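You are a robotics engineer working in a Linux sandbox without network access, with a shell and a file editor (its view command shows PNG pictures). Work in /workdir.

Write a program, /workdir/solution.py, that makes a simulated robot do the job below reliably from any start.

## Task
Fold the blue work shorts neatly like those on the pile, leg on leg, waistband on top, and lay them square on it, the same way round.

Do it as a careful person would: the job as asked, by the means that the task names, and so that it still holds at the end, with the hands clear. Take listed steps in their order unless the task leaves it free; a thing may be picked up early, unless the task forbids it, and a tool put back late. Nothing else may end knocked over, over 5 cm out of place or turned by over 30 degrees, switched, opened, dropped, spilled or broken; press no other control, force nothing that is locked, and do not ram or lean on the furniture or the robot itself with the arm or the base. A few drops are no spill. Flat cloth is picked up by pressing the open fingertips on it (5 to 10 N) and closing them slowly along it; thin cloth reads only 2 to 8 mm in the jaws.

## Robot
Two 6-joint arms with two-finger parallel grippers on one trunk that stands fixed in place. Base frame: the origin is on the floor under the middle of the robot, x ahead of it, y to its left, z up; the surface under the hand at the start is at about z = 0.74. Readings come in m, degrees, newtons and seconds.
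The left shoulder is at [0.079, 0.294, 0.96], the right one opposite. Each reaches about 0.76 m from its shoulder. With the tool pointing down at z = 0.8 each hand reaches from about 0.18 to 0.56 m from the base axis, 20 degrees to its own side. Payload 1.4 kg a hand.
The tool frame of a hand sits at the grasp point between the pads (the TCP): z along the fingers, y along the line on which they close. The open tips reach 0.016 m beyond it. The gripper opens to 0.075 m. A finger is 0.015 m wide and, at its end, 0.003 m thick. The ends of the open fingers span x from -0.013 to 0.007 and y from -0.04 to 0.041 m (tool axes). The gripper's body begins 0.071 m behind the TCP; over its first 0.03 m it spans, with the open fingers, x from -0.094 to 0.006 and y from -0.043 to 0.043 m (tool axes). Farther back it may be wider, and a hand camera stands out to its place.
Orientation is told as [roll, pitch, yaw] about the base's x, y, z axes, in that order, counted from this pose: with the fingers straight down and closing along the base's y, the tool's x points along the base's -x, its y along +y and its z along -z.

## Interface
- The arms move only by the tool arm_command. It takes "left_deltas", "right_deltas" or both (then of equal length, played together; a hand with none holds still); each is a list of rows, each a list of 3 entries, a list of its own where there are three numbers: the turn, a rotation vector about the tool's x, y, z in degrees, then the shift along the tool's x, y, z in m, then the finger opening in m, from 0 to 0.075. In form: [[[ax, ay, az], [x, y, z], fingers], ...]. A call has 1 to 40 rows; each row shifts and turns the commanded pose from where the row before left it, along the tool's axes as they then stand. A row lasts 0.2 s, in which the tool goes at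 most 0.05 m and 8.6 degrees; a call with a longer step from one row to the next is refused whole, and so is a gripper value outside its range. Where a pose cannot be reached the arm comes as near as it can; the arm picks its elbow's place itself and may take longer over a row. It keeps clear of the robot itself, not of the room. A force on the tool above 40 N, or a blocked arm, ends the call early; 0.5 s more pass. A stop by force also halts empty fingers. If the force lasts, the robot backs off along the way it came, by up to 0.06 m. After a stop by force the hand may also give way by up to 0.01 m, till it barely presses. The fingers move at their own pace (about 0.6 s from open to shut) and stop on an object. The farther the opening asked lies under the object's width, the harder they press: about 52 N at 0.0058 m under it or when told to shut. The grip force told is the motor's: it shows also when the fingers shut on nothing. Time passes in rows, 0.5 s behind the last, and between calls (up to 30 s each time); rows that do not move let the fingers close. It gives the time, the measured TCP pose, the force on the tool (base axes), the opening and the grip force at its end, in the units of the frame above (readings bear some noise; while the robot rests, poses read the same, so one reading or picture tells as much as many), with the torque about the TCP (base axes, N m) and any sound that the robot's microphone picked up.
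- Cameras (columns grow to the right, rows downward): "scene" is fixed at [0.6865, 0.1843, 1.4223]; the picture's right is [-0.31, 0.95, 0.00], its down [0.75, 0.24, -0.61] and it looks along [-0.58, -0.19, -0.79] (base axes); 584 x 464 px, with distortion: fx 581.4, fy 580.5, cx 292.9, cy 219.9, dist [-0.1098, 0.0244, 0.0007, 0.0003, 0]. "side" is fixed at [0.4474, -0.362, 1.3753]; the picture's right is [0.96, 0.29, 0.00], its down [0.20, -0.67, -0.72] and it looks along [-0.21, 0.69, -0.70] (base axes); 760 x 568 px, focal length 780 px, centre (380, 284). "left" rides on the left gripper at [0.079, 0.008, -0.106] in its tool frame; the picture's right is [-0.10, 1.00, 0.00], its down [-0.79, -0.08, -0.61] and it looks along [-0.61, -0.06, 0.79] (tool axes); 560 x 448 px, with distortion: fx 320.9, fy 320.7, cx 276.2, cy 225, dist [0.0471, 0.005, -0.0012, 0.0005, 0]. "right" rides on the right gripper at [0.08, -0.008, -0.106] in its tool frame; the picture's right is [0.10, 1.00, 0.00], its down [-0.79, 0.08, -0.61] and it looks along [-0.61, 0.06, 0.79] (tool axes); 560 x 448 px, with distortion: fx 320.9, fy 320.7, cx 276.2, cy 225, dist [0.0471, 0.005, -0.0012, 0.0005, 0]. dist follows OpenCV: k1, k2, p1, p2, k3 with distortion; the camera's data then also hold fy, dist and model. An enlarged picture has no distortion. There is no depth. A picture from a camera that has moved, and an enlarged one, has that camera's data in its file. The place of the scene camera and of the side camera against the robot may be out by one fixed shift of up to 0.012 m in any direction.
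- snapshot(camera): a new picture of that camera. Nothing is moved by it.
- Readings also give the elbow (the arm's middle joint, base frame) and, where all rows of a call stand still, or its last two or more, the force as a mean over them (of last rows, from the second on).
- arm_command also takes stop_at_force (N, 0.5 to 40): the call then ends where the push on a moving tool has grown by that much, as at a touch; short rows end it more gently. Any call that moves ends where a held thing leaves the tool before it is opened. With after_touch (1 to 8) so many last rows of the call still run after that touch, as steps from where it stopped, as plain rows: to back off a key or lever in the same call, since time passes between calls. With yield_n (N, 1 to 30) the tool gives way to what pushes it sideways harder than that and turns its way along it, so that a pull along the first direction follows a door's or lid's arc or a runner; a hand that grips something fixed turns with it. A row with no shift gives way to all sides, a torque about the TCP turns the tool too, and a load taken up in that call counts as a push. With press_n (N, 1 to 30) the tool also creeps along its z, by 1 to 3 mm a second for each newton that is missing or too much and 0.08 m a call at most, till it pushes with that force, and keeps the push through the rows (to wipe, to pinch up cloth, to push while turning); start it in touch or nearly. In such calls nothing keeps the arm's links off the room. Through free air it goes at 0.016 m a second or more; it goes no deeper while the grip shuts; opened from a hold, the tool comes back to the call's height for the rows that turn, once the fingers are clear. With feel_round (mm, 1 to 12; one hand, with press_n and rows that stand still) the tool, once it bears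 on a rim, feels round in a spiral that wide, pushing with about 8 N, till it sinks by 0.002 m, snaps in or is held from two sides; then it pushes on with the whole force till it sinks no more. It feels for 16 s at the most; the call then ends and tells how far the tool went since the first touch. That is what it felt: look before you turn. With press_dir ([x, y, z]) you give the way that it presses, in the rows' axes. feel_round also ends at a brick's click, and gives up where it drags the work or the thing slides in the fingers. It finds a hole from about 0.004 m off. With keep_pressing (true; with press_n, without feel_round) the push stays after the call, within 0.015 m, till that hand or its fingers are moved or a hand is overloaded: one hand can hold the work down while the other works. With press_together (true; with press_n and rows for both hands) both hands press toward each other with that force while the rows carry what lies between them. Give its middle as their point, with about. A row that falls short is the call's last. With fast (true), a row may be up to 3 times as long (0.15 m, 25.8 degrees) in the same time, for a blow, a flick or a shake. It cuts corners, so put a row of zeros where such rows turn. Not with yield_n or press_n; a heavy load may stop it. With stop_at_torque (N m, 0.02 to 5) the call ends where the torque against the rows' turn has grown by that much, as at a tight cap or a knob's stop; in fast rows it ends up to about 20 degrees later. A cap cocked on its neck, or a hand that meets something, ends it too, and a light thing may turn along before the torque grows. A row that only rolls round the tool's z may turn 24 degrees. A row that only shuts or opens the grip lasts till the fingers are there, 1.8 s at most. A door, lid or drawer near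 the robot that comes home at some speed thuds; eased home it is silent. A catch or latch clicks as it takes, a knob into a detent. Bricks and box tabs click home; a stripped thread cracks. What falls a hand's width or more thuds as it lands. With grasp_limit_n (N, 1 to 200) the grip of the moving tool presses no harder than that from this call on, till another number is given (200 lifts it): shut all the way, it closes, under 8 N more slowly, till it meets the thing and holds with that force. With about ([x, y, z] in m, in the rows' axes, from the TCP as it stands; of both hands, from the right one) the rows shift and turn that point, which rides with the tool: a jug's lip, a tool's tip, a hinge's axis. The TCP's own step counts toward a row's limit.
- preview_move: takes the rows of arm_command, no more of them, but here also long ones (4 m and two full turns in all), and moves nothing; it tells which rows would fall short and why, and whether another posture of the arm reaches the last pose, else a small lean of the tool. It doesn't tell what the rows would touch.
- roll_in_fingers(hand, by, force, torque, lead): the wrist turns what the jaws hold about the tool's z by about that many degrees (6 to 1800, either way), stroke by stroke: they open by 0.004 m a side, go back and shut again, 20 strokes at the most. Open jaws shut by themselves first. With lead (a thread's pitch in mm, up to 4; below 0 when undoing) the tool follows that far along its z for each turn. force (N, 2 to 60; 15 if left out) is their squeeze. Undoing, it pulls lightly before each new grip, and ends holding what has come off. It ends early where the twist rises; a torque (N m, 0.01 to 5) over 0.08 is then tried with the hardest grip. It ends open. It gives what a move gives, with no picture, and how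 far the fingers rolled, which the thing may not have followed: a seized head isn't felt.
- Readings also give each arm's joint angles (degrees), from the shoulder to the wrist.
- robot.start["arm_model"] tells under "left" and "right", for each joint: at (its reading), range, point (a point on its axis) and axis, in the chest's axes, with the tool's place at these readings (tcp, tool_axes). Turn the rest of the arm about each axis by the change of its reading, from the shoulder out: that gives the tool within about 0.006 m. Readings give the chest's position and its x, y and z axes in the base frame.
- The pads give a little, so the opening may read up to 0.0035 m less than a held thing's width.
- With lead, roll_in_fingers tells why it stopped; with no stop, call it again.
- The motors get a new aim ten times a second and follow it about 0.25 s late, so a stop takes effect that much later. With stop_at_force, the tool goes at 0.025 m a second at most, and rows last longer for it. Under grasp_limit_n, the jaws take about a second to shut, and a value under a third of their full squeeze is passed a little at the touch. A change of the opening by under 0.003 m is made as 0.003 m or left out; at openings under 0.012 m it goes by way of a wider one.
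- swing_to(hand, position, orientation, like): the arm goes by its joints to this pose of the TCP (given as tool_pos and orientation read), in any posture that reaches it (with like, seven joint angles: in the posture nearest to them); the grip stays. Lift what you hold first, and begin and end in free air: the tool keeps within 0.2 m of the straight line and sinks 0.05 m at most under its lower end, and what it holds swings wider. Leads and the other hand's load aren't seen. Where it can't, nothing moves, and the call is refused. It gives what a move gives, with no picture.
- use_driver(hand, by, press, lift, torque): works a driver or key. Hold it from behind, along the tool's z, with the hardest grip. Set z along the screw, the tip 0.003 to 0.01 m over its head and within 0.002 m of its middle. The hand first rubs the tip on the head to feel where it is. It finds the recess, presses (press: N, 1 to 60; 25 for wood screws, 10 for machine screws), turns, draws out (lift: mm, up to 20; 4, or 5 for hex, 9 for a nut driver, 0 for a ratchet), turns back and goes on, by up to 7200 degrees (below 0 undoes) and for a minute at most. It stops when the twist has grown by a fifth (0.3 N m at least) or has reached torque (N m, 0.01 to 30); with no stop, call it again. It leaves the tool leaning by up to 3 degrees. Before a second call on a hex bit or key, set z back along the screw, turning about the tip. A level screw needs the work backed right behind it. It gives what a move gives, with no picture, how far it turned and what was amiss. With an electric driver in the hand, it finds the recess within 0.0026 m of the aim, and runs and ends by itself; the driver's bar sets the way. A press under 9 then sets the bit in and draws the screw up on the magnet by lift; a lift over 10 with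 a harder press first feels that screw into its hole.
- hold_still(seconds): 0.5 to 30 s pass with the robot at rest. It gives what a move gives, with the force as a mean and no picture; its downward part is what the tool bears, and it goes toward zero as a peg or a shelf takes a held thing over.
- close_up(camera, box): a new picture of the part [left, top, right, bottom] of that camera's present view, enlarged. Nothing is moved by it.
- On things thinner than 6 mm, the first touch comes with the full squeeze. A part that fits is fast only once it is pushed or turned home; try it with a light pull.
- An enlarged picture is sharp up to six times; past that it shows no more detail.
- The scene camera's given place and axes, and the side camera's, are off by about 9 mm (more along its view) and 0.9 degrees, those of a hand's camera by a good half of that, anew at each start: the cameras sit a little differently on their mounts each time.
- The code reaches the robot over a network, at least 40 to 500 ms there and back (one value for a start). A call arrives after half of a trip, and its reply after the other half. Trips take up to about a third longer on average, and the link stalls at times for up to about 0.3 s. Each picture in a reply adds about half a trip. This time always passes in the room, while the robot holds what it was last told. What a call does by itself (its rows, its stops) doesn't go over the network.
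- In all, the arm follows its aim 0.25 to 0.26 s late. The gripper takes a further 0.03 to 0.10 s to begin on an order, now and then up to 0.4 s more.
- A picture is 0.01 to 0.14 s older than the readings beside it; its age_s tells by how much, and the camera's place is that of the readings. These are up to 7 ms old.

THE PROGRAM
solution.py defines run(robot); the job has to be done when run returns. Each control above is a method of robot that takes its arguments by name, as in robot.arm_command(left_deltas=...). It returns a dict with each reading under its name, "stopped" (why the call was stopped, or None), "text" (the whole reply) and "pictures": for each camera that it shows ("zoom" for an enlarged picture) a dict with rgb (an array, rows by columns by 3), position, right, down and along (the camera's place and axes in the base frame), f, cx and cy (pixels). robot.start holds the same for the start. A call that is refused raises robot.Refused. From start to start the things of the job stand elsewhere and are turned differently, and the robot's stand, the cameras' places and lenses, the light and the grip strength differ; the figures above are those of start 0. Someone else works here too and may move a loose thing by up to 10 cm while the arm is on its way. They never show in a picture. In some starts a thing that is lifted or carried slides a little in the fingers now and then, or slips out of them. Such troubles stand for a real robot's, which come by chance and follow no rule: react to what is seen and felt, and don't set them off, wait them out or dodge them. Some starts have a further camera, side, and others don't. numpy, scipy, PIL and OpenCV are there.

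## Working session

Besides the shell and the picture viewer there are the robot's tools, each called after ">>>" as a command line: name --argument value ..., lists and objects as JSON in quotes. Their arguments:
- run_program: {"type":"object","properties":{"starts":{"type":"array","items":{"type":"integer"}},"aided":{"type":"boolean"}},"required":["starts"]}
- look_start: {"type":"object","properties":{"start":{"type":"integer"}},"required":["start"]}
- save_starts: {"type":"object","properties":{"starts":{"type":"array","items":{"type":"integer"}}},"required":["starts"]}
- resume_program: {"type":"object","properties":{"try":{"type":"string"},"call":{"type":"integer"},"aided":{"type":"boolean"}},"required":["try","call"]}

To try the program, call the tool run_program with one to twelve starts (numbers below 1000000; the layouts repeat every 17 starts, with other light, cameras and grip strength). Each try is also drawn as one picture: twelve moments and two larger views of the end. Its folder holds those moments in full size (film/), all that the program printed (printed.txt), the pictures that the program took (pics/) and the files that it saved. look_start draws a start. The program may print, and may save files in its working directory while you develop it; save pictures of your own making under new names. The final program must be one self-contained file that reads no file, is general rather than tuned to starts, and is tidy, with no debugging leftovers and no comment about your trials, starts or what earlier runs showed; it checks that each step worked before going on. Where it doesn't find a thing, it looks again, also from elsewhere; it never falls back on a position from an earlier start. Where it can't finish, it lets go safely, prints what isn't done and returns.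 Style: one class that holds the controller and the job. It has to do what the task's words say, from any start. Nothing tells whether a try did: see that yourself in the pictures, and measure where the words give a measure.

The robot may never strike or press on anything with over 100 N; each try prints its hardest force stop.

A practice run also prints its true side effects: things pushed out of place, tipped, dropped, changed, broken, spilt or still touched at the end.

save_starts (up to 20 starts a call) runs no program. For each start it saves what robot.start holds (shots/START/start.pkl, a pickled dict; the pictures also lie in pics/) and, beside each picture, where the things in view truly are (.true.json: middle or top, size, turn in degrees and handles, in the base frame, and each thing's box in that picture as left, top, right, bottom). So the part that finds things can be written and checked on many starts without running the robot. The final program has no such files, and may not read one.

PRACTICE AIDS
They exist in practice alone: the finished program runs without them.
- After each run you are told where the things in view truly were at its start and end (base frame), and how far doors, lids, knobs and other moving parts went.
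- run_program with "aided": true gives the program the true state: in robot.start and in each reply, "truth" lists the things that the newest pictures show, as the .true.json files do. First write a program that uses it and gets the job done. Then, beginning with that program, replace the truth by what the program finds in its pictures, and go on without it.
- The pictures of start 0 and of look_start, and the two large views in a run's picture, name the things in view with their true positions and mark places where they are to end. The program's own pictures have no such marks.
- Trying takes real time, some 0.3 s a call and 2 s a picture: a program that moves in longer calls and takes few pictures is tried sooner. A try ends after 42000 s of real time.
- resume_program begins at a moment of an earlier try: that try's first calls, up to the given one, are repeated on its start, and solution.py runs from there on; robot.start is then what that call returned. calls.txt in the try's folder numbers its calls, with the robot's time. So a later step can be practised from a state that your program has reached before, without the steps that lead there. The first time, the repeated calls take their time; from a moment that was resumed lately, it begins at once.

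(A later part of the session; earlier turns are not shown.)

```bash
cd /workdir; cat src/a_geometry.py
```

```text
"""Fold the work shorts leg on leg, then across, and lay them square on the pile.

A hand's state is [x, y, z of the fingertips, yaw, lean across the jaws, lean along them].
A pose on the table is [x, y, heading]. Lengths are in m, angles in degrees.
"""
from types import SimpleNamespace

import cv2
import numpy as np
from scipy.linalg import block_diag
from scipy.optimize import least_squares
from scipy.spatial import cKDTree
from scipy.spatial.transform import Rotation as Rot

HANDS = ("left", "right")
LEFT, RIGHT = 0, 1
BOTH = (LEFT, RIGHT)
FIXED = ("scene", "side")
OPEN = 0.075
TABLE = 0.742  # top of one layer of cloth on the table
PILE_TOP = 0.772
# Heights at which a camera sees a thing's outline: on the near side, and on the far side.
HALVED_EDGES = (0.743, 0.748)
PILE_EDGES = (0.744, 0.767)
CLOTH_TINT = np.array([-0.217, -0.037, 0.253])  # its log red, green and blue in white light

# Outlines, clockwise: along from the hems to the waistband, and to the left of the centre seam.
HALF = np.array([
    [0.19, 0], [0.186, 0.009], [0.168, 0.017], [0, 0.0355], [0, 0.317], [0.168, 0.303],
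    [0.19, 0.288], [0.225, 0.286], [0.265, 0.277], [0.325, 0.259], [0.365, 0.243],
    [0.405, 0.223], [0.443, 0.199], [0.48, 0.199], [0.48, 0]])
SPREAD = np.r_[HALF, HALF[-2:0:-1] * [1, -1]]
HALVED = HALF[::-1] * [1, -1]
CROSS = 0.211  # where the second fold runs
WAIST = np.array([0.43, 0.172])  # where the left hand takes the waist's edge
# A folded pair, from the corner where its two folds meet.
FOLDED = np.array([
    [0, 0], [0.278, 0], [0.278, -0.199], [0.241, -0.199], [0.202, -0.224], [0.202, -0.317],
    [0.034, -0.303], [0.012, -0.288], [0, -0.287]])

# States of both hands from which the table is first looked at.
SURVEY = np.array([
    [[0.31, 0.28, 0.93, 34, -27, -15], [0.34, -0.27, 1.04, 100, -28, 5]],
    [[0.28, 0.02, 0.96, 45, -19, 6], [0.37, -0.44, 0.93, 49, 14, 34]],
    [[0.30, 0.02, 0.92, -94, 19, 0], [0.30, -0.42, 1.0, -60, 0, 12]],
    [[0.32, 0.45, 0.95, -32, -12, 20], [0.32, 0.0, 0.93, -48, 15, 10]],
    [[0.43, 0.37, 1.0, -78, 8, 24], [0.37, -0.38, 0.98, 49, 10, 30]]])
# The way of a held edge over the centre seam: across and up, in shares of its distance from it.
ARC = np.array([[0.62, 0.62], [0.35, 0.86], [0.03, 1], [-0.17, 0.88], [-0.45, 0.66],
                [-0.74, 0.43], [-0.92, 0.23], [-0.99, 0.07]])
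# Smoothing strokes on the halved shorts: where the other hand holds, from, to, and jaw opening.
STROKES = (([0.22, -0.035], [0.33, -0.125], [0.33, -0.3], OPEN),
           ([0.22, -0.035], [0.2, -0.155], [0.2, -0.33], OPEN),
           ([0.11, -0.09], [0.075, -0.225], [0.02, -0.35], 0.045))
# The way of the held cross fold down to the pile: the length that still hangs, how far the
# pair has still to be drawn, and the share of the slant at which it is laid.
LAY = np.array([[0.295, 0.067, 1], [0.245, 0.067, 1], [0.19, 0.067, 1], [0.13, 0.067, 1],
                [0.078, 0.061, 0.7], [0.042, 0.057, 0.35], [0.02, 0.054, 0]])

# The robot's shape, as balls [x, y, z, radius] on upper arm, forearm, wrist and hand.
DOWN = np.diag([-1.0, 1.0, -1.0])
TIPS = np.array([-0.003, 0, 0.016])
SHOULDERS = np.array([[0.06, 0.3, 0.96], [0.06, -0.3, 0.96]])
ARM_BALLS = np.array([
    [0, 0, 0.255, 0.055], [-0.007, 0, 0.157, 0.052], [-0.049, 0, 0.03, 0.081],
    [-0.034, 0, 0.125, 0.036], [-0.014, 0, 0.192, 0.037], [0, 0, 0.253, 0.052],
    [-0.066, 0, 0.074, 0.037], [0.025, 0, 0.076, 0.025]])
HAND_BALLS = np.array([
    [-0.045, 0, -0.155, 0.034], [-0.043, 0, -0.198, 0.031], [-0.084, 0.051, -0.062, 0.014],
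    [-0.084, -0.051, -0.062, 0.014], [-0.015, 0.035, -0.09, 0.016], [-0.015, -0.035, -0.09, 0.016],
    [0.097, 0, -0.12, 0.008], [0.048, 0, -0.125, 0.01], [0.08, 0, -0.108, 0.02],
    [-0.05, 0, -0.06, 0.015], [0, 0.04, -0.012, 0.01], [0, -0.04, -0.012, 0.01]])
BALLS = np.r_[ARM_BALLS, HAND_BALLS]
BALL_LINK = np.array([0, 0, 1, 1, 1, 1, 2, 2] + [3] * len(HAND_BALLS))
MARGIN = 0.02

# Spread of the errors that the survey measures.
JOINT_SIGMA = np.radians([0.7, 0.7, 0.7, 3.5, 3.5, 3.5])
SHIFT_SIGMA = 0.005
MOUNT_SIGMA = np.radians(0.6)
FIXED_SIGMA = np.array([0.012, 0.012, 0.012, 0.007, 0.007, 0.007])
UNKNOWNS = 36  # twelve for each arm and six for each fixed camera


class Upset(RuntimeError):
    """Something has slipped or been moved, so that a fold has to be begun again."""


def unit(angle):
    return np.array([np.cos(np.radians(angle)), np.sin(np.radians(angle))])


def heading(vector):
    return np.degrees(np.arctan2(vector[..., 1], vector[..., 0]))


def place(pose, points):
    """Points of a thing that lies at pose, in base coordinates."""
    return np.asarray(points, float) @ [unit(pose[2]), unit(pose[2] + 90)] + pose[:2]


def local(pose, points):
    """The inverse of place."""
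    return (np.asarray(points)[..., :2] - pose[:2]) @ np.c_[unit(pose[2]), unit(pose[2] + 90)]


def half_width(along):
    return np.interp(along, *HALF[4:-1].T)


def trace(outline, step=0.004):
    """Evenly spaced points on an outline, and their outward normals."""
    points, normals = [], []
    for a, b in zip(outline, np.roll(outline, -1, 0)):
        length = np.linalg.norm(b - a)
        n = int(np.ceil(length / step))
        points.append(a + np.outer((np.arange(n) + 0.5) / n, b - a))
        normals.append(np.tile([a[1] - b[1], b[0] - a[0]], (n, 1)) / length)
    return np.concatenate(points), np.concatenate(normals)


def raised(states, height):
    return states + height * np.array([0, 0, 1, 0, 0, 0])


def rotation(vectors):
    return Rot.from_rotvec(vectors.reshape(-1, 3)).as_matrix().reshape(vectors.shape + (3,))


def tool_axes(states):
    angles = states[..., 3:].reshape(-1, 3) * [1, 1, -1]
    axes = Rot.from_euler("ZXY", angles, degrees=True).as_matrix() @ DOWN
    return axes.reshape(states.shape[:-1] + (3, 3))


def state_of(tips, axes):
    return np.r_[tips, Rot.from_matrix(axes @ DOWN).as_euler("ZXY", degrees=True) * [1, 1, -1]]


def box_distance(offsets, half_sizes):
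    outside = np.abs(offsets) - half_sizes
    return np.linalg.norm(np.maximum(outside, 0), axis=-1) + np.minimum(outside.max(-1), 0)


def linkage(hand, tips, axes):
    """Inverse kinematics: origins and axes of the links, and the room left in each joint."""
    upper, fore, neck = 0.264, 0.2522, 0.074
    up = np.array([0, 0, 1.0])
    tcp = tips - axes @ TIPS
    wrist = tcp - axes @ [0.0434, 0, 0.1665] - SHOULDERS[hand]
    azimuth = np.arctan2(wrist[..., 1], wrist[..., 0])
    out = np.stack([np.cos(azimuth), np.sin(azimuth), 0 * azimuth], -1)
    side = np.cross(up, out)
    fingers = axes[..., 2]
    pitch = np.arctan2((fingers * out).sum(-1), fingers[..., 2]) % (2 * np.pi)
    far = (wrist * out).sum(-1) - 0.02 - neck * np.sin(pitch)
    high = wrist[..., 2] - neck * np.cos(pitch)
    span = np.hypot(far, high)
    bend = np.arccos(np.clip((span ** 2 - upper ** 2 - fore ** 2) / (2 * upper * fore), -1, 1))
    lift = np.arctan2(far, high) - np.arctan2(fore * np.sin(bend), upper + fore * np.cos(bend))
    origins, frames = [SHOULDERS[hand] + 0.02 * out], []
    for angle, length in ((lift, upper), (lift + bend, fore), (pitch, neck)):
        along = np.sin(angle)[..., None] * out + np.cos(angle)[..., None] * up
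        frames.append(np.stack([np.cross(side, along), side, along], -1))
        origins.append(origins[-1] + length * along)
    elbow = np.degrees(bend) + 13.77
    nod = np.degrees(pitch - lift) - elbow
    sway = np.degrees(np.arcsin(np.clip((fingers * side).sum(-1), -1, 1)))
    roll = heading(np.einsum("...i,...ij->...j", frames[2][..., 0], axes))
    room = np.stack([125 - np.abs(np.degrees(azimuth)), np.degrees(lift) + 70, 170 - elbow,
                     89 - np.abs(nod), 87 - np.abs(sway), 120 - np.abs(roll)], -1)
    return SimpleNamespace(
        origins=np.stack(origins[:3] + [tcp], -2), frames=np.stack(frames + [axes], -3),
        pivots=np.stack([SHOULDERS[hand] + 0 * out] + origins + origins[3:], -2),
        hinges=np.stack([up + 0 * out, side, side, side, frames[2][..., 0], fingers], -2),
        room=np.concatenate([0.003 * room, 0.523 - span[..., None]], -1))


def jacobian(hand, tips, axes):
    """Turn and shift of the fingertips for each radian of each joint."""
    arm = linkage(hand, tips, axes)
    shift = np.cross(arm.hinges, tips[..., None, :] - arm.pivots)
    return np.concatenate([arm.hinges, shift], -1).swapaxes(-1, -2)


def trunk_distance(centres):
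    """Distance from the robot's platform and from the feet of its arms."""
    platform = box_distance(centres - [-0.2, 0, 0.834], [0.362, 0.427, 0.04])
    foot = np.abs(centres - [0.06, 0, 0.92]) - [0, 0.3, 0.06]
    foot[..., 2] = np.maximum(foot[..., 2], 0)
    return np.minimum(platform, np.linalg.norm(foot, axis=-1) - 0.065)


def project(view, points):
    """Pixels at which a camera sees these points; far outside where it can't see them."""
    seen = (points - view.centre) @ view.axes.T
    flat = seen[:, :2] / np.maximum(seen[:, 2:], 1e-3)
    x, y = flat.T
    r2 = x * x + y * y
    k1, k2, p1, p2, k3 = view.distortion
    bent = flat * (1 + r2 * (k1 + r2 * (k2 + r2 * k3)))[:, None]
    bent += np.c_[2 * p1 * x * y + p2 * (r2 + 2 * x * x), p1 * (r2 + 2 * y * y) + 2 * p2 * x * y]
    pixels = bent * np.diag(view.lens)[:2] + view.lens[:2, 2]
    pixels[(seen[:, 2] < 0.01) | (r2 > 2.5)] = -1e4
    return pixels


def rays_at(view, pixels):
    """Directions, in the camera's axes, of these pixels."""
    if not len(pixels):
        return np.zeros((0, 3))
    flat = cv2.undistortPoints(pixels.reshape(-1, 1, 2), view.lens, view.distortion)[:, 0]
    return np.c_[flat, np.ones(len(flat))]


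def look_up(mask, pixels):
    column, row = np.round(pixels).astype(int).T
    inside = (column >= 0) & (row >= 0) & (column < mask.shape[1]) & (row < mask.shape[0])
    return inside & mask[np.clip(row, 0, mask.shape[0] - 1), np.clip(column, 0, mask.shape[1] - 1)]


def make_view(picture):
    """A picture with its camera."""
    return SimpleNamespace(
        image=cv2.GaussianBlur(picture["rgb"].astype(np.float32), (0, 0), 0.9),
        lens=np.array([[picture["f"], 0, picture["cx"]],
                       [0, picture.get("fy", picture["f"]), picture["cy"]], [0, 0, 1.0]]),
        distortion=np.array(picture.get("dist", np.zeros(5)), float),
        axes=np.array([picture["right"], picture["down"], picture["along"]]),
        centre=np.array(picture["position"], float))


def white_balance(views):
    """Gains that take out a camera's colour cast, judged by the blue cloth in its views."""
    tints = []
    for view in views:
        colours = view.image[::2, ::2].reshape(-1, 3)
        colours = np.log(colours[np.abs(colours.max(1) - 143) < 107] + 4)
        order = np.argsort(colours[:, 0] - colours[:, 2])
        if len(order) > 5000:
            bluest = colours[order[len(order) // 25:len(order) // 7]]
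            tints.append(np.median(bluest - bluest.mean(1, keepdims=True), axis=0))
    tints.sort(key=lambda tint: tint[2] - tint[0])
    return np.exp(CLOTH_TINT - tints[-2]) if len(tints) > 1 else np.ones(3)


def read_view(view, gains):
    """Add to a view where it shows blue cloth and bare table, and the edges between them."""
    red, green, blue = np.moveaxis(view.image * gains, 2, 0)
    glare = view.image[..., 0] > 230
    blueness = np.where(glare, -0.2, (blue - red) / (blue + red + 10))
    view.cloth = (blueness > 0.085) & (green < 0.93 * blue)
    view.wood = (blueness < -0.1) & (red > green) & ~glare
    if view.wood.any():
        view.wood &= red > 0.42 * np.percentile(red[view.wood], 70)
    view.wood |= glare & (blue < 0.85 * red)
    solid = (blueness > 0) & (cv2.dilate(view.cloth.astype(np.uint8), np.ones((5, 5))) > 0)
    solid = cv2.morphologyEx(solid.astype(np.uint8), cv2.MORPH_OPEN, np.ones((3, 3)))
    rim = solid > cv2.erode(solid, cv2.getStructuringElement(cv2.MORPH_CROSS, (3, 3)))
    slope_y, slope_x = np.gradient(cv2.GaussianBlur(solid.astype(np.float32), (0, 0), 2.5))
    normals = -np.c_[slope_x[rim], slope_y[rim]]
    normals /= np.linalg.norm(normals, axis=1, keepdims=True) + 1e-9
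    pixels = np.argwhere(rim)[:, ::-1] + 0.5 * normals
    clean = np.any([look_up(view.wood | glare, pixels + far * normals) for far in (4, 7)], axis=0)
    clean &= look_up(view.cloth, pixels - 5 * normals)
    pixels, normals = pixels[clean][::3], normals[clean][::3]
    view.edges = rays_at(view, pixels)
    view.beside = rays_at(view, pixels + np.c_[normals[:, 1], -normals[:, 0]])
    return view


def votes_at(views, points):
    """1 where the views show these points on cloth, -1 on bare table, 0 where they can't tell."""
    votes = np.zeros(len(points), np.float32)
    for view in views:
        pixels = project(view, points)
        votes += look_up(view.cloth, pixels).astype(int) - look_up(view.wood, pixels)
    return np.sign(votes)


def nudged(view, error):
    """The view with its camera turned about its pivot by error[:3] and shifted by error[3:]."""
    turn = rotation(error[:3])
    centre = view.pivot + turn @ (view.centre - view.pivot) + error[3:]
    changes = dict(axes=view.axes @ turn.T, centre=centre, pivot=view.pivot + error[3:])
    return SimpleNamespace(**{**vars(view), **changes})


def on_level(view, rays, height):
    """Where rays meet a level, and how deep in the view that is."""
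    rays = rays @ view.axes
    depth = (height - view.centre[2]) / np.minimum(rays[:, 2], -0.05)
    return view.centre[:2] + rays[:, :2] * depth[:, None], depth


def search(views, outline, height, headings, leftmost=0.7):
    """The pose at which an outline best covers cloth that has bare table around it."""
    cell = 0.008
    xs, ys = np.arange(0, 1, cell), np.arange(-1.1, leftmost + 0.08, cell)
    grid = np.stack(np.meshgrid(xs, ys, [height], indexing="ij"), -1).reshape(-1, 3)
    votes = votes_at(views, grid).reshape(len(xs), len(ys))
    found = []
    for angle in headings:
        corners = place([0, 0, angle], outline)
        origin = corners.min(0) - 5 * cell
        corners = np.round((corners - origin) / cell).astype(np.int32)
        shape = cv2.fillPoly(np.zeros(corners.max(0) + 6, np.float32), [corners[:, ::-1]], 1)
        shape = 3 * shape - 2 * cv2.dilate(shape, np.ones((9, 9)))
        scores = cv2.matchTemplate(votes, shape, cv2.TM_CCORR)
        i, j = np.unravel_index(scores.argmax(), scores.shape)
        found.append((scores[i, j], xs[i] - origin[0], ys[j] - origin[1], angle))
    return np.array(max(found)[1:])


def fit(views, outline, pose, heights=(TABLE, TABLE), part=None, doubt=(0.05, 10), learn=False):
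    """Match an outline, or a part of it, with the edges in the views.

    heights are those of the edges that face a camera and of those that face away. With learn,
    the errors of arms and cameras are found too. The result has the pose, these errors, the
    share of the outline that was seen, and the share that lies on bare table instead of cloth.
    """
    points, normals = trace(outline)
    if part is not None:
        keep = part(points)
        points, normals = points[keep], normals[keep]
    tree = cKDTree(np.c_[points, 0.06 * normals])
    spread = np.array([doubt[0], doubt[0], doubt[1]])
    shared = 3 + UNKNOWNS * learn
    x = np.zeros(shared + 6 * len(views))
    steps = np.r_[1e-4, 1e-4, 0.01, np.full(6, 1e-4)]

    def lay(view, rays, height, change):
        ground, depth = on_level(nudged(view, change[3:]), rays, height)
        return local(pose + change[:3], ground), depth

    gates = np.array([0.06, 0.04, 0.025, 0.015, 0.01, 0.007])
    for gate in np.repeat(gates[gates <= max(1.3 * doubt[0], 0.025)], 2):
        hessian, gradient, matched, settled = np.eye(len(x)), x.copy(), [np.ones((1, 2))], []
        for i, view in enumerate(views):
            basis = np.zeros((9, len(x)))
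            basis[:3, :3] = np.diag(spread)
            basis[3:, 3:shared] = view.errors[:, :shared - 3]
            basis[3:, shared + 6 * i:shared + 6 * i + 6] = np.diag(view.noise)
            change = basis @ x
            settled.append(nudged(view, change[3:]))
            edges, depth = lay(view, view.edges, heights[0], change)
            tangent = lay(view, view.beside, heights[0], change)[0] - edges
            outward = tangent[:, ::-1] * [1, -1]
            outward /= np.linalg.norm(outward, axis=1, keepdims=True) + 1e-12
            sight = edges - local(pose + change[:3], view.centre)
            height = np.where((outward * sight).sum(1) < 0, *heights)
            edges = lay(view, view.edges, height, change)[0]
            near = tree.query(np.c_[edges, 0.06 * outward])[1]
            good = np.linalg.norm(edges - points[near], axis=1) < gate + 0.002
            good &= ((outward * normals[near]).sum(1) > 0.5) & (depth < 1.2)
            near, depth = near[good], depth[good]
            laid = [lay(view, view.edges[good], height[good], change + step)[0]
                    for step in np.r_[[np.zeros(9)], np.diag(steps)]]
            gaps = ((np.array(laid) - points[near]) * normals[near]).sum(-1)
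            slope = (gaps[1:] - gaps[0]).T / steps @ basis
            weight = 150 * depth / view.lens[0, 0] / (0.0015 + 0.003 * depth) ** 2
            weight /= 1 + (3 * gaps[0] / gate) ** 2
            hessian += slope.T @ (slope * weight[:, None])
            gradient += slope.T @ (weight * gaps[0])
            matched.append(edges[good])
        x -= np.linalg.solve(hessian, gradient)
    pose = pose + spread * x[:3]
    seen = (cKDTree(np.concatenate(matched)).query(points)[0] < 0.008).mean()
    inner = np.c_[place(pose, points - 0.023 * normals), np.full(len(points), heights[1])]
    bare = (votes_at(settled, inner) < 0).mean()
    return SimpleNamespace(pose=pose, errors=x[3:shared], seen=seen, bare=bare)


def without(view, points):
    """The view without the edges whose rays pass near these points."""
    rays = view.edges @ view.axes
    rays /= np.linalg.norm(rays, axis=1, keepdims=True)
    passing = np.linalg.norm(np.cross(rays[:, None], points - view.centre), axis=-1)
    keep = passing.min(1, initial=1) > 0.045
    view.edges, view.beside = view.edges[keep], view.beside[keep]
    return view


def overhang(view, pose):
    """How far cloth sticks out beyond a folded pair at pose: left, far, right and near."""
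    edges = local(pose, on_level(view, view.edges, PILE_TOP + 0.008)[0])
    points, normals = trace(FOLDED)
    distance, near = cKDTree(points).query(edges)
    beyond = ((edges - points[near]) * normals[near]).sum(1)
    sides = np.round(heading(normals[near]) / -90 + 1) % 4
    beyond = [np.sort(beyond[(sides == side) & (distance < 0.12)]) for side in range(4)]
    return np.array([each[-4] if len(each) > 8 else np.nan for each in beyond])
```

```bash
cd /workdir; cat src/b_control.py src/c_job.py | head -420
```

```text
class ShortsFolder:
    def __init__(self, robot):
        self.robot = robot
        self.last = robot.start
        self.grip = [OPEN, OPEN]
        self.bias = np.zeros(UNKNOWNS)
        self.anchor = [jacobian(hand, *self.reading(hand))[3:] for hand in BOTH]
        self.mount = np.zeros((2, 3))
        self.cameras = [camera for camera in HANDS + FIXED if camera in robot.start["pictures"]]
        self.gains = {}
        self.pile = None
        self.rest = self.now()  # where the hands can put down what they hold

    # Where the hands are, as read and in truth.

    def reading(self, hand):
        name = HANDS[hand]
        axes = Rot.from_euler("xyz", self.last[name + "_orientation"], degrees=True).as_matrix()
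        return self.last[name + "_tool_pos"] + axes @ DOWN @ TIPS, axes @ DOWN

    def arm_errors(self, hand, tips, axes):
        """How each unknown turns the hand about its fingertips and shifts them."""
        joints = jacobian(hand, tips, axes)
        joints[..., 3:, :] -= self.anchor[hand]
        errors = np.zeros(joints.shape[:-1] + (UNKNOWNS,))
        errors[..., 12 * hand:12 * hand + 6] = joints * JOINT_SIGMA
        errors[..., 3:, 12 * hand + 6:12 * hand + 9] = SHIFT_SIGMA * np.eye(3)
        return errors

    def now(self):
        """The true states of both hands."""
        states = []
        for hand in BOTH:
            tips, axes = self.reading(hand)
            error = self.arm_errors(hand, tips, axes) @ self.bias
            states.append(state_of(tips + error[3:], rotation(error[:3]) @ axes))
        return np.array(states)

    def as_read(self, hand, states, rounds=4):
        """The fingertips and axes that the robot reads when the hand is truly in these states."""
        true_tips, true_axes = states[..., :3], tool_axes(states)
        tips, axes = true_tips, true_axes
        for _ in range(rounds):
            error = self.arm_errors(hand, tips, axes) @ self.bias
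            tips, axes = true_tips - error[..., 3:], rotation(-error[..., :3]) @ true_axes
        return tips, axes

    def holds(self, hand):
        return self.grip[hand] == 0 and self.last[HANDS[hand] + "_grip_width"] > 0.0008

    # Planning.

    def clearances(self, states, headroom):
        """What is left to the joints' limits, the robot itself, the table and the pile."""
        gaps, arms = [], []
        for hand in BOTH:
            own = states[..., hand, :]
            arm = linkage(hand, *self.as_read(hand, own, rounds=2))
            centres = arm.origins[..., BALL_LINK, :] + np.einsum(
                "...kij,kj->...ki", arm.frames[..., BALL_LINK, :, :], BALLS[:, :3])
            true = own[..., None, :3] + (HAND_BALLS[:, :3] - TIPS) @ tool_axes(own).swapaxes(-1, -2)
            body, radii = true[..., :-2, :], HAND_BALLS[:-2, 3]
            nearest = [trunk_distance(centres[..., 6:, :]) - BALLS[6:, 3] + 0.003,
                       trunk_distance(true) - HAND_BALLS[:, 3] + 0.012,
                       body[..., 2] - radii - TABLE - headroom + MARGIN]
            if self.pile is not None:
                offsets = np.concatenate([local(self.pile, body), body[..., 2:] - PILE_TOP], -1)
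                middle, half_sizes = [0.139, -0.158, -0.1], [0.139, 0.158, 0.1]
                nearest.append(box_distance(offsets - middle, half_sizes) - radii + 0.005)
            gaps += [arm.room] + [gap.min(-1, keepdims=True) for gap in nearest]
            arms.append(centres)
        apart = np.linalg.norm(arms[0][..., None, :] - arms[1][..., None, :, :], axis=-1)
        gaps.append((apart - BALLS[:, 3, None] - BALLS[:, 3]).min(-1) - 0.006)
        return np.concatenate(gaps, -1)

    def plan(self, wanted, weights, smooth=0.0, tie=None, headroom=0.015):
        """The clear path nearest to the wanted one, both as [step, hand, state].

        weights are the costs of a centimetre or a degree of deviation, smooth those of a change
        in the deviation from step to step, and tie gives further terms to be kept near zero.
        """
        wanted = np.array(wanted, float)
        n = len(wanted)
        scale = np.array([0.01, 0.01, 0.01, 1, 1, 1])
        change = np.kron(np.diff(np.eye(n), axis=0), np.eye(12))
        change *= np.broadcast_to(smooth, (n - 1, 2, 6)).reshape(-1, 1)
        stiffness = change.T @ change + np.diag(np.broadcast_to(weights, wanted.shape).ravel() ** 2)
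        probes = 0.05 * np.tile(np.eye(13, 12, -1), n)

        def path(deviation):
            return wanted + deviation.reshape(deviation.shape[:-1] + wanted.shape) * scale

        def faults(deviation):
            terms = gain * np.maximum(MARGIN - self.clearances(path(deviation), headroom), 0)
            return terms if tie is None else np.concatenate([terms, tie(path(deviation))], -1)

        def cost(deviation):
            return deviation @ stiffness @ deviation + (faults(deviation) ** 2).sum()

        x = np.zeros(12 * n)
        for gain in (6e2, 2e3, 8e3):
            damping, least = 0.3, cost(x)
            for _ in range(30):
                terms = faults(x + probes)
                slope = (terms[1:] - terms[0]).transpose(1, 2, 0) / 0.05
                hessian = stiffness + block_diag(*(slope.transpose(0, 2, 1) @ slope))
                gradient = stiffness @ x + np.einsum("imk,im->ik", slope, terms[0]).ravel()
                gained = 0
                for _ in range(8):
                    trial = x - np.linalg.solve(hessian + damping * np.eye(len(x)), gradient)
                    gained = least - cost(trial)
                    if gained > 0:
                        x, least, damping = trial, least - gained, damping / 3
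                        break
                    damping *= 4
                if gained <= 2e-3 * least:
                    break
        return path(x)

    def plan_hands(self, hands, wanted, weights, headroom=0.015):
        """The states in which these hands are as near to wanted as they can be; others stay."""
        moving = np.isin(BOTH, hands)[:, None]
        wanted = np.where(moving, wanted, self.now())
        return self.plan([wanted], np.where(moving, weights, 300), headroom=headroom)[0]

    # Moving.

    def send(self, rows, openings, hands, **options):
        """One call of arm_command. Tells whether all of its rows were played."""
        for hand in hands:
            tips, axes = self.reading(hand)
            tcp, deltas = tips - axes @ TIPS, []
            for tips, turned, opening in zip(*self.as_read(hand, rows[:, hand]), openings):
                turn = Rot.from_matrix(axes.T @ turned).as_rotvec(degrees=True)
                shift = axes.T @ (tips - turned @ TIPS - tcp)
                deltas.append([turn.tolist(), shift.tolist(), float(opening[hand])])
                tcp, axes = tips - turned @ TIPS, turned
            options[HANDS[hand] + "_deltas"] = deltas
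            self.grip[hand] = openings[-1][hand]
        self.last = self.robot.arm_command(**options)
        return not self.last["stopped"] and "out of reach" not in self.last["text"]

    def play(self, path, hands=BOTH, speed=0.04, opening=None, settle=0, **options):
        """Go through the states of a path. After a stop that met nothing, go on to the rest."""
        path, hands = np.array(path), list(hands)
        openings = self.grip.copy() if opening is None else [opening] * 2
        stops = 0
        while True:
            rows, ahead, here = [], [], self.now()
            for i, there in enumerate(path):
                far = np.linalg.norm(there[hands, :3] - here[hands, :3], axis=1).max()
                turn = tool_axes(here[hands]).swapaxes(1, 2) @ tool_axes(there[hands])
                n = int(max(far / speed, np.degrees(Rot.from_matrix(turn).magnitude().max()) / 7)) + 1
                rows += list(np.linspace(here, there, n + 1)[1:])
                ahead += [i] * n
                here = there
            rows = np.array(rows + [here] * settle)[:40]
            complete = self.send(rows, [openings] * len(rows), hands, **options)
            if complete and len(ahead) <= 40:
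                return
            stops += not complete
            if stops > 3 or "force" in (self.last["stopped"] or ""):
                raise RuntimeError("an arm was stopped on its way")
            off = np.abs((rows - self.now())[:len(ahead), hands] * [1, 1, 1, 0.002, 0.002, 0.002])
            reached = ahead[min(off.sum((1, 2)).argmin() + 1, len(ahead) - 1)]
            path = path[min(reached + (stops > 1), len(path) - 1):]

    def make_good(self, states, hands=BOTH):
        """Make up for what the arms' sag and friction have left of the way to states."""
        for _ in range(2):
            if np.abs(self.now() - states)[list(hands), :3].max() > 0.005:
                self.play([states], hands, settle=1)

    def travel(self, goal, hands=BOTH, opening=None, height=0.84):
        """Go to goal through free air, not lower than height on the way."""
        start = self.now()
        moving = np.isin(BOTH, hands)
        share = np.clip(np.linspace(-0.125, 1.125, 9), 0, 1)[:, None, None] * moving[:, None]
        wanted = start + (np.array(goal) - start) * share
        wanted[1:-1, moving, 2] = np.maximum(wanted[1:-1, moving, 2], height)
        weights = np.tile([0.5, 0.5, 2, 0.2, 0.2, 0.2], (9, 2, 1))
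        weights[[1, -2], :, :2] = 3
        weights[[0, -1]] = weights[:, ~moving] = 300
        path = self.plan(wanted, weights, [1, 1, 1, 0.4, 0.4, 0.4])
        self.play(path[1:], hands, 0.044, opening, settle=1)

    def press(self, hand, force, rows=None, openings=None):
        """Play rows with one hand while it pushes straight down."""
        rows = np.array([self.now()] * 3) if rows is None else rows
        openings = [self.grip[hand]] * len(rows) if openings is None else openings
        down = -tool_axes(self.now()[hand])[2]
        return self.send(rows, np.c_[openings, openings], [hand], press_n=force,
                         press_dir=down.tolist())

    def touch(self, hand, states, force):
        """Bring the fingertips down on the cloth at states, until they sink no more."""
        self.play([raised(states, 0.008)], [hand], 0.025, settle=1)
        for _ in range(4):
            before = self.now()[hand, 2]
            self.press(hand, force)
            height = self.now()[hand, 2]
            if before - height < 0.003 or height < states[hand, 2] - 0.003 < before - 0.006:
                return

    def gather(self, hand, force, fixed_finger=0):
        """Shut the jaws slowly along the cloth. The left (1) or right (-1) finger may stay put."""
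        for _ in range(3):
            width, states = self.last[HANDS[hand] + "_grip_width"], self.now()
            openings = np.r_[np.arange(width - 0.005, 0.011, -0.005), 0]
            rows = np.array([states] * len(openings))
            travel = np.maximum(width - np.maximum(openings, 0.006), 0) / 2 * fixed_finger
            rows[:, hand, :2] += np.outer(travel, unit(states[hand, 3] + 90))
            rows[1:-1:2, hand, :2] += 0.0004 * unit(states[hand, 3])
            if self.press(hand, force, rows, openings):
                break
        self.rest[hand] = self.now()[hand]
        return self.holds(hand)

    def slide(self, hand, states, shift, force=4):
        """Press the fingertips on the cloth at states, and drag it along by shift."""
        self.travel(raised(states, 0.03), [hand], 0.04, max(0.83, states[hand, 2] + 0.06))
        self.touch(hand, states, force)
        goal = self.now()
        goal[hand, :2] += shift
        goal = self.plan_hands([hand], goal, [8, 8, 300, 0.3, 100, 0.3], 0.03)
        self.press(hand, force, np.linspace(self.now(), goal, int(np.hypot(*shift) / 0.012) + 2))
        self.play([goal], [hand], settle=1)
        self.rise([hand], 0.12)

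    def rise(self, hands, height=0.06):
        path = raised(self.now(), height * np.outer([0.3, 1], np.isin(BOTH, hands))[..., None])
        weights = np.where(np.isin(BOTH, hands)[:, None], [1, 1, 5, 0.3, 0.3, 0.3], 300)
        self.play(self.plan(path, weights), hands, 0.03)

    def let_go(self, hands, opening=0.06):
        self.play([self.now()], hands, opening=opening, settle=1)
        self.rise(hands, 0.07)

    def put_down(self):
        """Put down what the hands hold, let go of it, and take them clear."""
        holding = [hand for hand in BOTH if self.holds(hand)]
        if holding:
            goal = self.plan_hands(holding, raised(self.rest, 0.012), [8, 8, 8, 0.3, 0.3, 0.3])
            self.travel(goal, holding, height=0.8)
        self.let_go(BOTH)
        self.travel(SURVEY[-1], opening=OPEN, height=0.9)

    # Seeing.

    def view(self, camera, picture):
        """A picture as a view from where its camera truly is, as far as that is known."""
        view = make_view(picture)
        view.camera = camera
        if camera in HANDS:
            hand = HANDS.index(camera)
            view.pivot, view.tool = self.reading(hand)
            view.centre = view.centre + view.tool @ self.mount[hand]
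            view.errors = self.arm_errors(hand, view.pivot, view.tool)
            view.errors[:3, 12 * hand + 9:12 * hand + 12] = MOUNT_SIGMA * view.tool
            view.noise = np.array([0.005, 0.005, 0.005, 0.002, 0.002, 0.002])
        else:
            view.pivot = view.centre
            view.errors = FIXED_SIGMA[:, None] * np.eye(6, UNKNOWNS, 24 + 6 * FIXED.index(camera))
            view.noise = np.array([0.002, 0.002, 0.002, 0.001, 0.001, 0.001])
        return nudged(view, view.errors @ self.bias)

    def snap(self, cameras):
        return [self.view(c, self.robot.snapshot(camera=c)["pictures"][c]) for c in cameras]

    def look(self, *cameras):
        return [read_view(view, self.gains[view.camera])
                for view in self.snap(cameras or self.cameras)]

    def mount_shift(self, views):
        """How far a hand's camera sits from its told place, judged by the open fingertips."""
        view = views[0]
        corners = np.array([[0.007, side * (OPEN / 2 + 0.0028), 0.016] for side in (-1, 1)])
        corners = view.pivot + (corners - TIPS) @ view.tool.T
        # Only the fingers are dark in all the pictures.
        bright = np.sort([each.image.max(2) for each in views], axis=0)[-2]
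        found = []
        for left, top in np.round(project(view, corners)).astype(int) - 60:
            patch = bright[top:top + 120, left:left + 120]
            dark = patch < (np.percentile(patch, 1) + np.percentile(patch[:20], 15)) / 2
            dark = cv2.morphologyEx(dark.astype(np.uint8), cv2.MORPH_OPEN, np.ones((3, 3)))
            count, labels, stats, _ = cv2.connectedComponentsWithStats(dark)
            if count < 2:
                return np.zeros(3)
            rows, columns = np.nonzero(labels == 1 + stats[1:, cv2.CC_STAT_AREA].argmax())
            found.append([left + columns[rows < rows.min() + 3].mean(), top + rows.min()])
        result = least_squares(lambda d: (project(view, corners - view.tool @ d) - found).ravel(),
                               np.zeros(3), x_scale=0.001)
        return result.x if result.cost < 15 and np.linalg.norm(result.x) < 0.03 else np.zeros(3)

    def find(self, outline, pose, part=None, heights=(TABLE, TABLE), least_seen=0.3):
        """Where a thing lies now. If it isn't near pose, look for it from other places."""
        views = self.look()
        found = fit(views, outline, pose, heights, part)
        for states in SURVEY[::-1]:
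            if found.seen > least_seen and found.bare < 0.12:
                return found.pose
            free = [hand for hand in BOTH if not self.holds(hand)]
            self.travel(self.plan_hands(free, states, [1, 1, 1, 0.2, 0.2, 0.2]), free, height=0.9)
            views = views[-4:] + self.look()
            guess = search(views, outline, heights[1], pose[2] + np.arange(-30, 31, 5))
            found = max((fit(views, outline, start, heights, part) for start in (pose, guess)),
                        key=lambda result: result.seen - 2 * result.bare)
        raise RuntimeError("the shorts or the pile don't lie as they should")

    def look_at(self, hands, spots, yaws):
        """Take the hands' cameras to where they look down on these spots."""
        wanted = self.now()
        for hand, spot, yaw in zip(hands, spots, yaws):
            wanted[hand] = [*spot, 1.0, yaw, 0, -18]
        goal = self.plan_hands(hands, wanted, [0.6, 0.6, 1.5, 0.1, 0.2, 0.15])
        self.travel(goal, hands, OPEN, 0.87)

    def study(self, camera, views):
        """Learn a camera's colours and mount from its views; gives those worth keeping."""
        self.gains[camera] = white_balance(views)
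        views = [read_view(view, self.gains[camera]) for view in views]
        if camera in FIXED:
            return [max(views, key=lambda view: view.cloth.sum())]
        hand = HANDS.index(camera)
        self.mount[hand] = self.mount_shift(views)
        for view in views:
            view.centre = view.centre + view.tool @ self.mount[hand]
        return views

    def survey(self):
        """Find the shorts and the pile, and measure the errors of arms and cameras by them."""
        for _ in range(3):
            self.bias[:], self.mount[:], shots, views = 0, 0, [], []
            for states in SURVEY:
                self.travel(states, opening=OPEN, height=0.9)
                shots.append(self.snap(self.cameras))
            for camera, own in zip(self.cameras, zip(*shots)):
                views += self.study(camera, own)
            guess = search(views, SPREAD, TABLE, np.arange(-30, 31, 5))
            found = fit(views, SPREAD, guess, doubt=(0.08, 10), learn=True)
            if found.seen > 0.7 and found.bare < 0.1:
                self.bias = found.errors
                views = [nudged(view, view.errors @ self.bias) for view in views]
                self.pile = self.find_pile(views, found.pose)
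                return found.pose
        raise RuntimeError("no spread shorts were found")

    def find_pile(self, views, shorts):
        beside = place(shorts, SPREAD)[:, 1].min()
        guess = search(views, FOLDED, PILE_TOP, np.arange(-20, 21, 5), beside)
        return fit(views, FOLDED, guess, PILE_EDGES).pose

    # Taking hold.

    def aim(self, hand, pose, spot, yaw, opening, finger, lean=25):
        """The states for a pinch whose finger that stays put is as near to spot as it can be."""
        states = self.now()
        states[hand, 3] = pose[2] + yaw
        for _ in range(2):
            middle = place(pose, spot) - finger * opening / 2 * unit(states[hand, 3] + 90)
            states[hand] = [*middle, TABLE, pose[2] + yaw, 0, lean]
            states = self.plan_hands([hand], states, [8, 8, 300, 0.3, 100, 0.15], 0.035)
        return states

    def finger_spot(self, hand, states, pose, opening, finger):
        return local(pose, states[hand, :2] + finger * opening / 2 * unit(states[hand, 3] + 90))

    def take(self, hand, pose, part, spot, yaw, opening):
        """Pinch up the spread shorts with the right finger at spot; gives the spot it holds."""
        for attempt in range(4):
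            states = self.aim(hand, pose, spot, yaw, opening, -1)
            states[hand, 2] += 0.05
            self.travel(states, [hand], opening, 0.83)
            found = fit(self.look(), SPREAD, pose, part=part, doubt=(0.01, 2))
            if found.bare < 0.15:
                self.touch(hand, self.aim(hand, found.pose, spot, yaw, opening, -1), 7 + attempt)
                held = self.finger_spot(hand, self.now(), found.pose, opening, -1)
                if self.gather(hand, 7 + attempt, -1):
                    return held
                self.play([self.now()], [hand], opening=opening)
                opening = min(opening + 0.01, OPEN)
            self.rise([hand], 0.12)
            pose = self.find(SPREAD, pose, part)
        raise RuntimeError("the " + HANDS[hand] + " hand gets no hold of the shorts")

    def draw_near(self, pose):
        """Slide shorts that lie far off toward the robot, until the left hand reaches the waist."""
        for _ in range(3):
            excess = np.linalg.norm(place(pose, WAIST) - SHOULDERS[LEFT, :2]) - 0.608
            if excess < 0.018:
                return pose
            self.slide(RIGHT, self.aim(RIGHT, pose, [0.065, 0.085], 60, 0, 0), [-excess, 0])
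            self.travel(SURVEY[-1], [RIGHT], OPEN, 0.88)
            pose = self.find(SPREAD, pose - [0.8 * excess, 0, 0])
        raise RuntimeError("the shorts can't be drawn into reach")

    def take_hem(self, pose):
        """The right hand takes the left leg's outer corner, after sliding it into reach."""
        def corner(points):
            return (points[:, 0] < 0.12) & (points[:, 1] > 0.22)

        spot, yaw, opening = np.array([0.065, 0.297]), 72, 0.06
        for _ in range(3):
            states = self.aim(RIGHT, pose, spot, yaw, opening, -1)
            short = spot[1] - self.finger_spot(RIGHT, states, pose, opening, -1)[1]
            if short < 0.015:
                break
            shift = (short + 0.03) * unit(pose[2] - 78)
            self.slide(RIGHT, states, shift)
            pose = self.find(SPREAD, pose + np.r_[0.8 * shift, 0], corner)
        return self.take(RIGHT, pose, corner, spot, yaw, opening)

    def take_waist(self, pose, hem):
        """The right hand makes room, and the left one takes the waist's edge."""
        def waist(points):
            return (points[:, 0] > 0.3) & (points[:, 1] > -0.05)

        wanted = self.now()
        wanted[LEFT] = [*place(pose, WAIST), TABLE, pose[2] - 15, 0, 30]
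        wanted[RIGHT, :3] = *place(pose, [hem[0] + 0.005, 0.21]), TABLE + 0.05
```

```bash
cd /workdir; cat src/b_control.py src/c_job.py | tail -n +421
```

```text
        goal = self.plan([wanted], [[8, 8, 300, 0.3, 100, 0.3], [3, 0.8, 3, 0.1, 0.2, 0.1]],
                         headroom=0.035)[0]
        self.rise([RIGHT], 0.02)
        self.play([goal], [RIGHT], 0.025)
        self.keep_hold([RIGHT])
        return self.take(LEFT, pose, waist, WAIST, -20, 0.045)

    def keep_hold(self, hands):
        if not all(self.holds(hand) for hand in hands):
            raise Upset("the cloth has slipped out of the fingers")

    # The first fold.

    def arc(self, base, held, start):
        """The path on which the hands take the held edge over to the other side of base."""
        share = np.linspace(0, 1, len(ARC))
        wanted = np.zeros((len(ARC), 2, 6))
        # The fold takes up some cloth, so the edge is put down a little short of the other one.
        short = np.clip(1.4 * share - 0.1, 0, 1)[:, None, None] * self.SHORT
        for hand, (along, across) in enumerate(held):
            spots = np.c_[along + 0 * share, across * ARC[:, 0]] + short[:, hand]
            wanted[:, hand, :2] = place(base, spots)
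            wanted[:, hand, 2] = TABLE + across * ARC[:, 1] - short[:, hand, 1] * ARC[:, 1]
            wanted[:, hand, 3] = start[hand, 3] + (base[2] - start[hand, 3]) * share
            wanted[:, hand, 4] = 30 * share
            wanted[:, hand, 5] = start[hand, 5] * (1 - share * (hand == RIGHT))
        weights = np.tile([2, 1.5, 2, 0.12, 0.1, 0.08], (len(ARC), 2, 1))
        weights[-2:] = [8, 8, 8, 0.2, 0.2, 0.08]
        return self.plan(wanted, weights, [1, 1, 1, 0.3, 0.3, 0.3])

    def find_base(self, base, doubt):
        """Where the right half lies while the hands hold up the left one."""
        seam = np.c_[place(base, [[0.48, 0], [0, 0.035]]), [TABLE, TABLE]]
        sheet = np.linspace(*np.linspace(seam, self.now()[:, :3], 7)[1:].swapaxes(0, 1), 12)
        views = [without(view, sheet.reshape(-1, 3)) for view in self.look()]
        return fit(views, SPREAD, base, part=lambda points: points[:, 1] < -0.01, doubt=doubt).pose

    def fold_leg_on_leg(self, pose):
        """Fold the left half over on the right one; gives the pose of the halved shorts."""
        nearest = max(0.2, pose[0] - 0.065)
        pose = self.draw_near(pose)
        hem = self.take_hem(pose)
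        held, start = np.array([self.take_waist(pose, hem), hem]), self.now()

        def stretch(base):
            return np.linalg.norm(place(base, held[LEFT] * [1, -1]) - SHOULDERS[LEFT, :2])

        goal = np.array([nearest, max(pose[1], 0.04 + 0.35 * pose[1]), 0])
        while stretch(goal) > 0.67 and goal[2] < 30:
            goal[2] += 1
        for _ in range(3):
            here, there = self.now(), self.arc(goal, held, start)[0]
            between = here + (there - here) * [0.15, 0.15, 0.55, 0.4, 0.4, 0.4]
            weights = np.array([300, 1, 300])[:, None, None] * [1, 1, 1, 0.2, 0.2, 0.2]
            self.play(self.plan([here, between, there], weights, 0.1)[1:], speed=0.03, settle=1)
            self.keep_hold(BOTH)
            base = self.find_base(goal - [0, 0.01, 0.2 * goal[2]], (0.03, 6))
            if stretch(base) < 0.7:
                break
            goal[2] += 6
        self.play(self.arc(base, held, start)[1:5], speed=0.03, settle=1)
        self.keep_hold(BOTH)
        base = self.find_base(base, (0.015, 3))
        path = self.arc(base, held, start)
        self.rest = path[-1]
        self.play(path[5:], speed=0.025, settle=1)
        self.let_go(BOTH, self.RELEASE)
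        return self.find_halved(base)

    def find_halved(self, pose):
        spots = place(pose, [[0.33, 0.08], [0.05, -0.25]])
        self.look_at(BOTH, spots, [pose[2] - 70, pose[2]])
        return self.find(HALVED, pose, heights=HALVED_EDGES, least_seen=0.6)

    def smooth_edge(self, pose):
        """The left hand holds the cloth down while the right one strokes the top layer outward."""
        held = None
        for hold, start, end, opening in STROKES:
            hands = [RIGHT] if hold == held else BOTH
            if held and hold != held:
                self.rise([LEFT], 0.04)
            spots = place(pose, [hold, start])
            wanted = np.c_[spots, [[TABLE, pose[2] - 80, 0, 30], [TABLE, pose[2] - 90, 0, -10]]]
            weights = [[8, 8, 300, 0.2, 100, 0.2], [8, 2, 300, 0.3, 100, 0.15]]
            states = self.plan_hands(hands, wanted, weights, 0.035)
            self.travel(raised(states, 0.03), hands, opening, 0.8 if held else 0.84)
            for hand in hands:
                self.touch(hand, states, (5, 2)[hand])
            held, stroke = hold, np.array([self.now()] * 5)
            way = place(pose, end) - stroke[0, RIGHT, :2]
            room = local(self.pile, stroke[0, RIGHT])[1] - 0.04
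            way *= min(1, room / -(way @ unit(self.pile[2] + 90)))
            stroke[:, RIGHT, :2] += np.outer([0, 0.05, 0.35, 0.7, 1], way)
            stroke[:, RIGHT, 2] += 0.006
            stroke = self.plan(stroke, [[300] * 6, [8, 2, 300, 0.3, 100, 0.15]], 0.3)
            self.play(stroke, [RIGHT], 0.02)
            self.rise([RIGHT], 0.06)
        self.rise([LEFT], 0.06)
        return self.find_halved(pose)

    # The second fold.

    def take_across(self, pose):
        """Pinch up both layers at both ends of the second fold; gives the spots held."""
        for attempt in range(3):
            spots = place(pose, [[CROSS, -0.028], [CROSS, self.INSET - half_width(CROSS)]])
            wanted = np.c_[spots, [[TABLE + 0.003, pose[2] - 90, 0, lean] for lean in (35, 0)]]
            states = self.plan([wanted], [20, 20, 300, 1, 100, 0.2], headroom=0.035)[0]
            self.travel(raised(states, 0.04), opening=OPEN)
            if fit(self.look(), HALVED, pose, HALVED_EDGES, doubt=(0.005, 1)).bare < 0.15:
                for hand in BOTH:
                    self.touch(hand, states, 7 + attempt)
                held = local(pose, self.now())
                if all(self.gather(hand, 7 + attempt) for hand in (RIGHT, LEFT)):
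                    return held
                self.play([self.now()], opening=OPEN, settle=1)
                self.rise(BOTH)
            pose = self.find_halved(pose)
        raise RuntimeError("the hands get no hold of the halved shorts")

    def lay_states(self, pose, slant, held):
        """The states along LAY for a pair that is to lie at pose, drawn taut on the way.

        It is laid on a slant, its left edge first, which keeps the left hand within its reach.
        """
        slant = slant * LAY[:, 2]
        wanted = np.zeros((len(LAY), 2, 6))
        for hand, across in enumerate(held[:, 1]):
            hanging = (np.array([LAY[:, 0], held[LEFT, 1] - across + 0 * slant]) * unit(slant)).sum(0)
            spots = ((hanging - 0.045) * unit(slant)).T + np.outer(LAY[:, 1], [1, 0])
            spots[:, 1] += across + self.SHIFT
            wanted[:, hand, :2] = place(pose, spots)
            wanted[:, hand, 2] = PILE_TOP + hanging
            wanted[:, hand, 3] = pose[2] - 90 + slant
            wanted[:, hand, 4] = np.linspace(0, 35, len(LAY))
            wanted[:, hand, 5] = (35, 0)[hand] + slant
        return wanted

    def landing(self, held):
        """The pose nearest to the pile's, and then the least slant, within the left hand's reach."""
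        for tow in np.arange(0, 0.25, 0.01):
            pose = self.pile + np.r_[tow * unit(self.pile[2] + self.TOW), 0]
            for slant in range(self.SLANT, 44, 2):
                tips = self.lay_states(pose, slant, held)[:, LEFT, :3]
                if np.linalg.norm(tips - SHOULDERS[LEFT], axis=1).max() < self.REACH:
                    return pose, slant
        raise RuntimeError("the pile lies out of reach")

    def carry_path(self, lay, held):
        """Up from the table, over the pile, and down toward the robot, with the fold kept taut."""
        span = np.linalg.norm(held[LEFT] - held[RIGHT])

        def taut(states):
            line = states[..., RIGHT, :3] - states[..., LEFT, :3]
            slack = np.linalg.norm(line, axis=-1, keepdims=True) - span
            twist = states[..., 3] - heading(line)[..., None]
            return np.concatenate([3000 * slack, [0.2, 0.5] * twist], -1)

        start = self.now()
        up = start + (lay[0] - start) * np.array([0, 0, 0.03, 0.12, 0.3, 0.55, 0.8])[:, None, None]
        up[..., 2] += np.array([0, 0.05, 0.13, 0.19, 0.22, 0.15, 0.07])[:, None]
        wanted = np.r_[up[1:], lay]
        weights = np.tile([0.4, 0.4, 3, 0, 0.12, 0.15], (len(wanted), 2, 1))
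        weights[0, :, :3], weights[-len(lay):, :, :3] = 3, 10
        path = self.plan(wanted, weights, [1.5, 1.5, 3, 0.5, 0.5, 0.5], taut)
        return path[:len(up)], path[len(up):]

    def look_at_pile(self):
        self.look_at([RIGHT], [place(self.pile, [0.13, -0.06])], [self.pile[2] - 90])

    def fold_onto_pile(self, pose):
        """Lift the halved shorts by the second fold, and lay them on the pile legs first."""
        self.look_at_pile()
        self.pile = self.find(FOLDED, self.pile, heights=PILE_EDGES)
        held = self.take_across(pose)
        if fit(self.look(), FOLDED, self.pile, PILE_EDGES, doubt=(0.003, 0.5)).bare > 0.25:
            raise Upset("the pile has been moved")
        pose, slant = self.landing(held)
        carry, lay = self.carry_path(self.lay_states(pose, slant, held), held)
        for part in (carry[:2], carry[2:]):
            self.play(part, speed=0.035, settle=3)
            self.keep_hold(BOTH)
        self.make_good(carry[-1])
        self.rest = lay[-1]
        self.play(lay[:3], speed=self.SPEED)
        self.play(lay[3:], speed=self.SPEED, settle=1)
        self.make_good(lay[-1])
        self.let_go([LEFT])
        self.tow(local(self.pile, pose))
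        pinch = self.now()[RIGHT, :2]
        self.let_go([RIGHT])
        self.travel(self.plan_hands([LEFT], SURVEY[-1], 1), [LEFT], OPEN, 0.88)
        self.pat(pinch)

    def tow(self, offset):
        """The right hand draws the pair the rest of the way: across first, which keeps it square."""
        if offset[1] < 0.001:
            return
        trail = min(0.014, 0.4 * offset[1])
        shifts = -np.array([[0, offset[1] + trail], [offset[0] + 0.4 * trail, offset[1] + trail]])
        path = np.array([self.now()] * 2)
        path[:, RIGHT, :2] += place([0, 0, self.pile[2]], shifts)
        path = self.plan(path, [[300] * 6, [10, 10, 10, 0.2, 0.2, 0.2]])
        self.rest = path[-1]
        self.play(path, [RIGHT], 0.015, settle=1)
        self.make_good(path[-1], [RIGHT])

    def over_pile(self, spot, yaw):
        """The states in which the right fingertips are on the pair at spot."""
        wanted = [*spot, PILE_TOP + 0.012, self.pile[2] + yaw, 0, 0]
        return self.plan_hands([RIGHT], wanted, [8, 8, 300, 0.3, 100, 0.3])

    def pat(self, spot):
        """Press down what a pinch has left standing."""
        states = self.over_pile(spot, -90)
        self.travel(raised(states, 0.04), [RIGHT], 0.015)
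        self.touch(RIGHT, states, 6)
        self.rise([RIGHT], 0.08)

    def square_up(self):
        """See how far the pair sticks out over the pile, and slide its waistband into line."""
        for attempt in range(3):
            self.look_at_pile()
            beyond = overhang(self.look("right")[0], self.pile)
            if not beyond[0] > 0.014 or attempt == 2:
                break
            states = self.over_pile(place(self.pile, [0.235, -0.11]), 0)
            self.slide(RIGHT, states, min(1.5 * beyond[0], 0.04) * unit(self.pile[2] - 90), 3)
        if np.any(beyond > 0.03):
            raise RuntimeError(f"the shorts stick out {np.nanmax(beyond):.3f} m over the pile")

    # The job.

    def persist(self, fold, pose, find_again):
        """Make a fold. If that is upset, put the cloth back, find it and begin again."""
        for _ in range(2):
            try:
                return fold(pose)
            except Upset:
                self.put_down()
                pose = find_again(pose)
        return fold(pose)

    def give_up(self):
        try:
            self.put_down()
        except (RuntimeError, self.robot.Refused):
            still = [[[0, 0, 0], [0, 0, 0], OPEN]]
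            self.robot.arm_command(left_deltas=still, right_deltas=still)

    def run(self):
        task = "finding the shorts"
        try:
            pose = self.survey()
            task = "folding them leg on leg"
            pose = self.persist(self.fold_leg_on_leg, pose, lambda near: self.find(SPREAD, near))
            pose = self.smooth_edge(pose)
            task = "folding them across and laying them square on the pile"
            self.persist(self.fold_onto_pile, pose, self.find_halved)
            self.square_up()
        except (RuntimeError, ValueError, self.robot.Refused) as trouble:
            print(f"Not done, from this step on: {task} ({trouble}).")
            self.give_up()

    SHORT = np.array([[0, 0.01], [-0.008, 0.028]])
    INSET, SHIFT, TOW, SLANT, REACH, SPEED, RELEASE = 0.022, -0.003, 58, 8, 0.772, 0.025, 0.05


def run(robot):
    ShortsFolder(robot).run()
```

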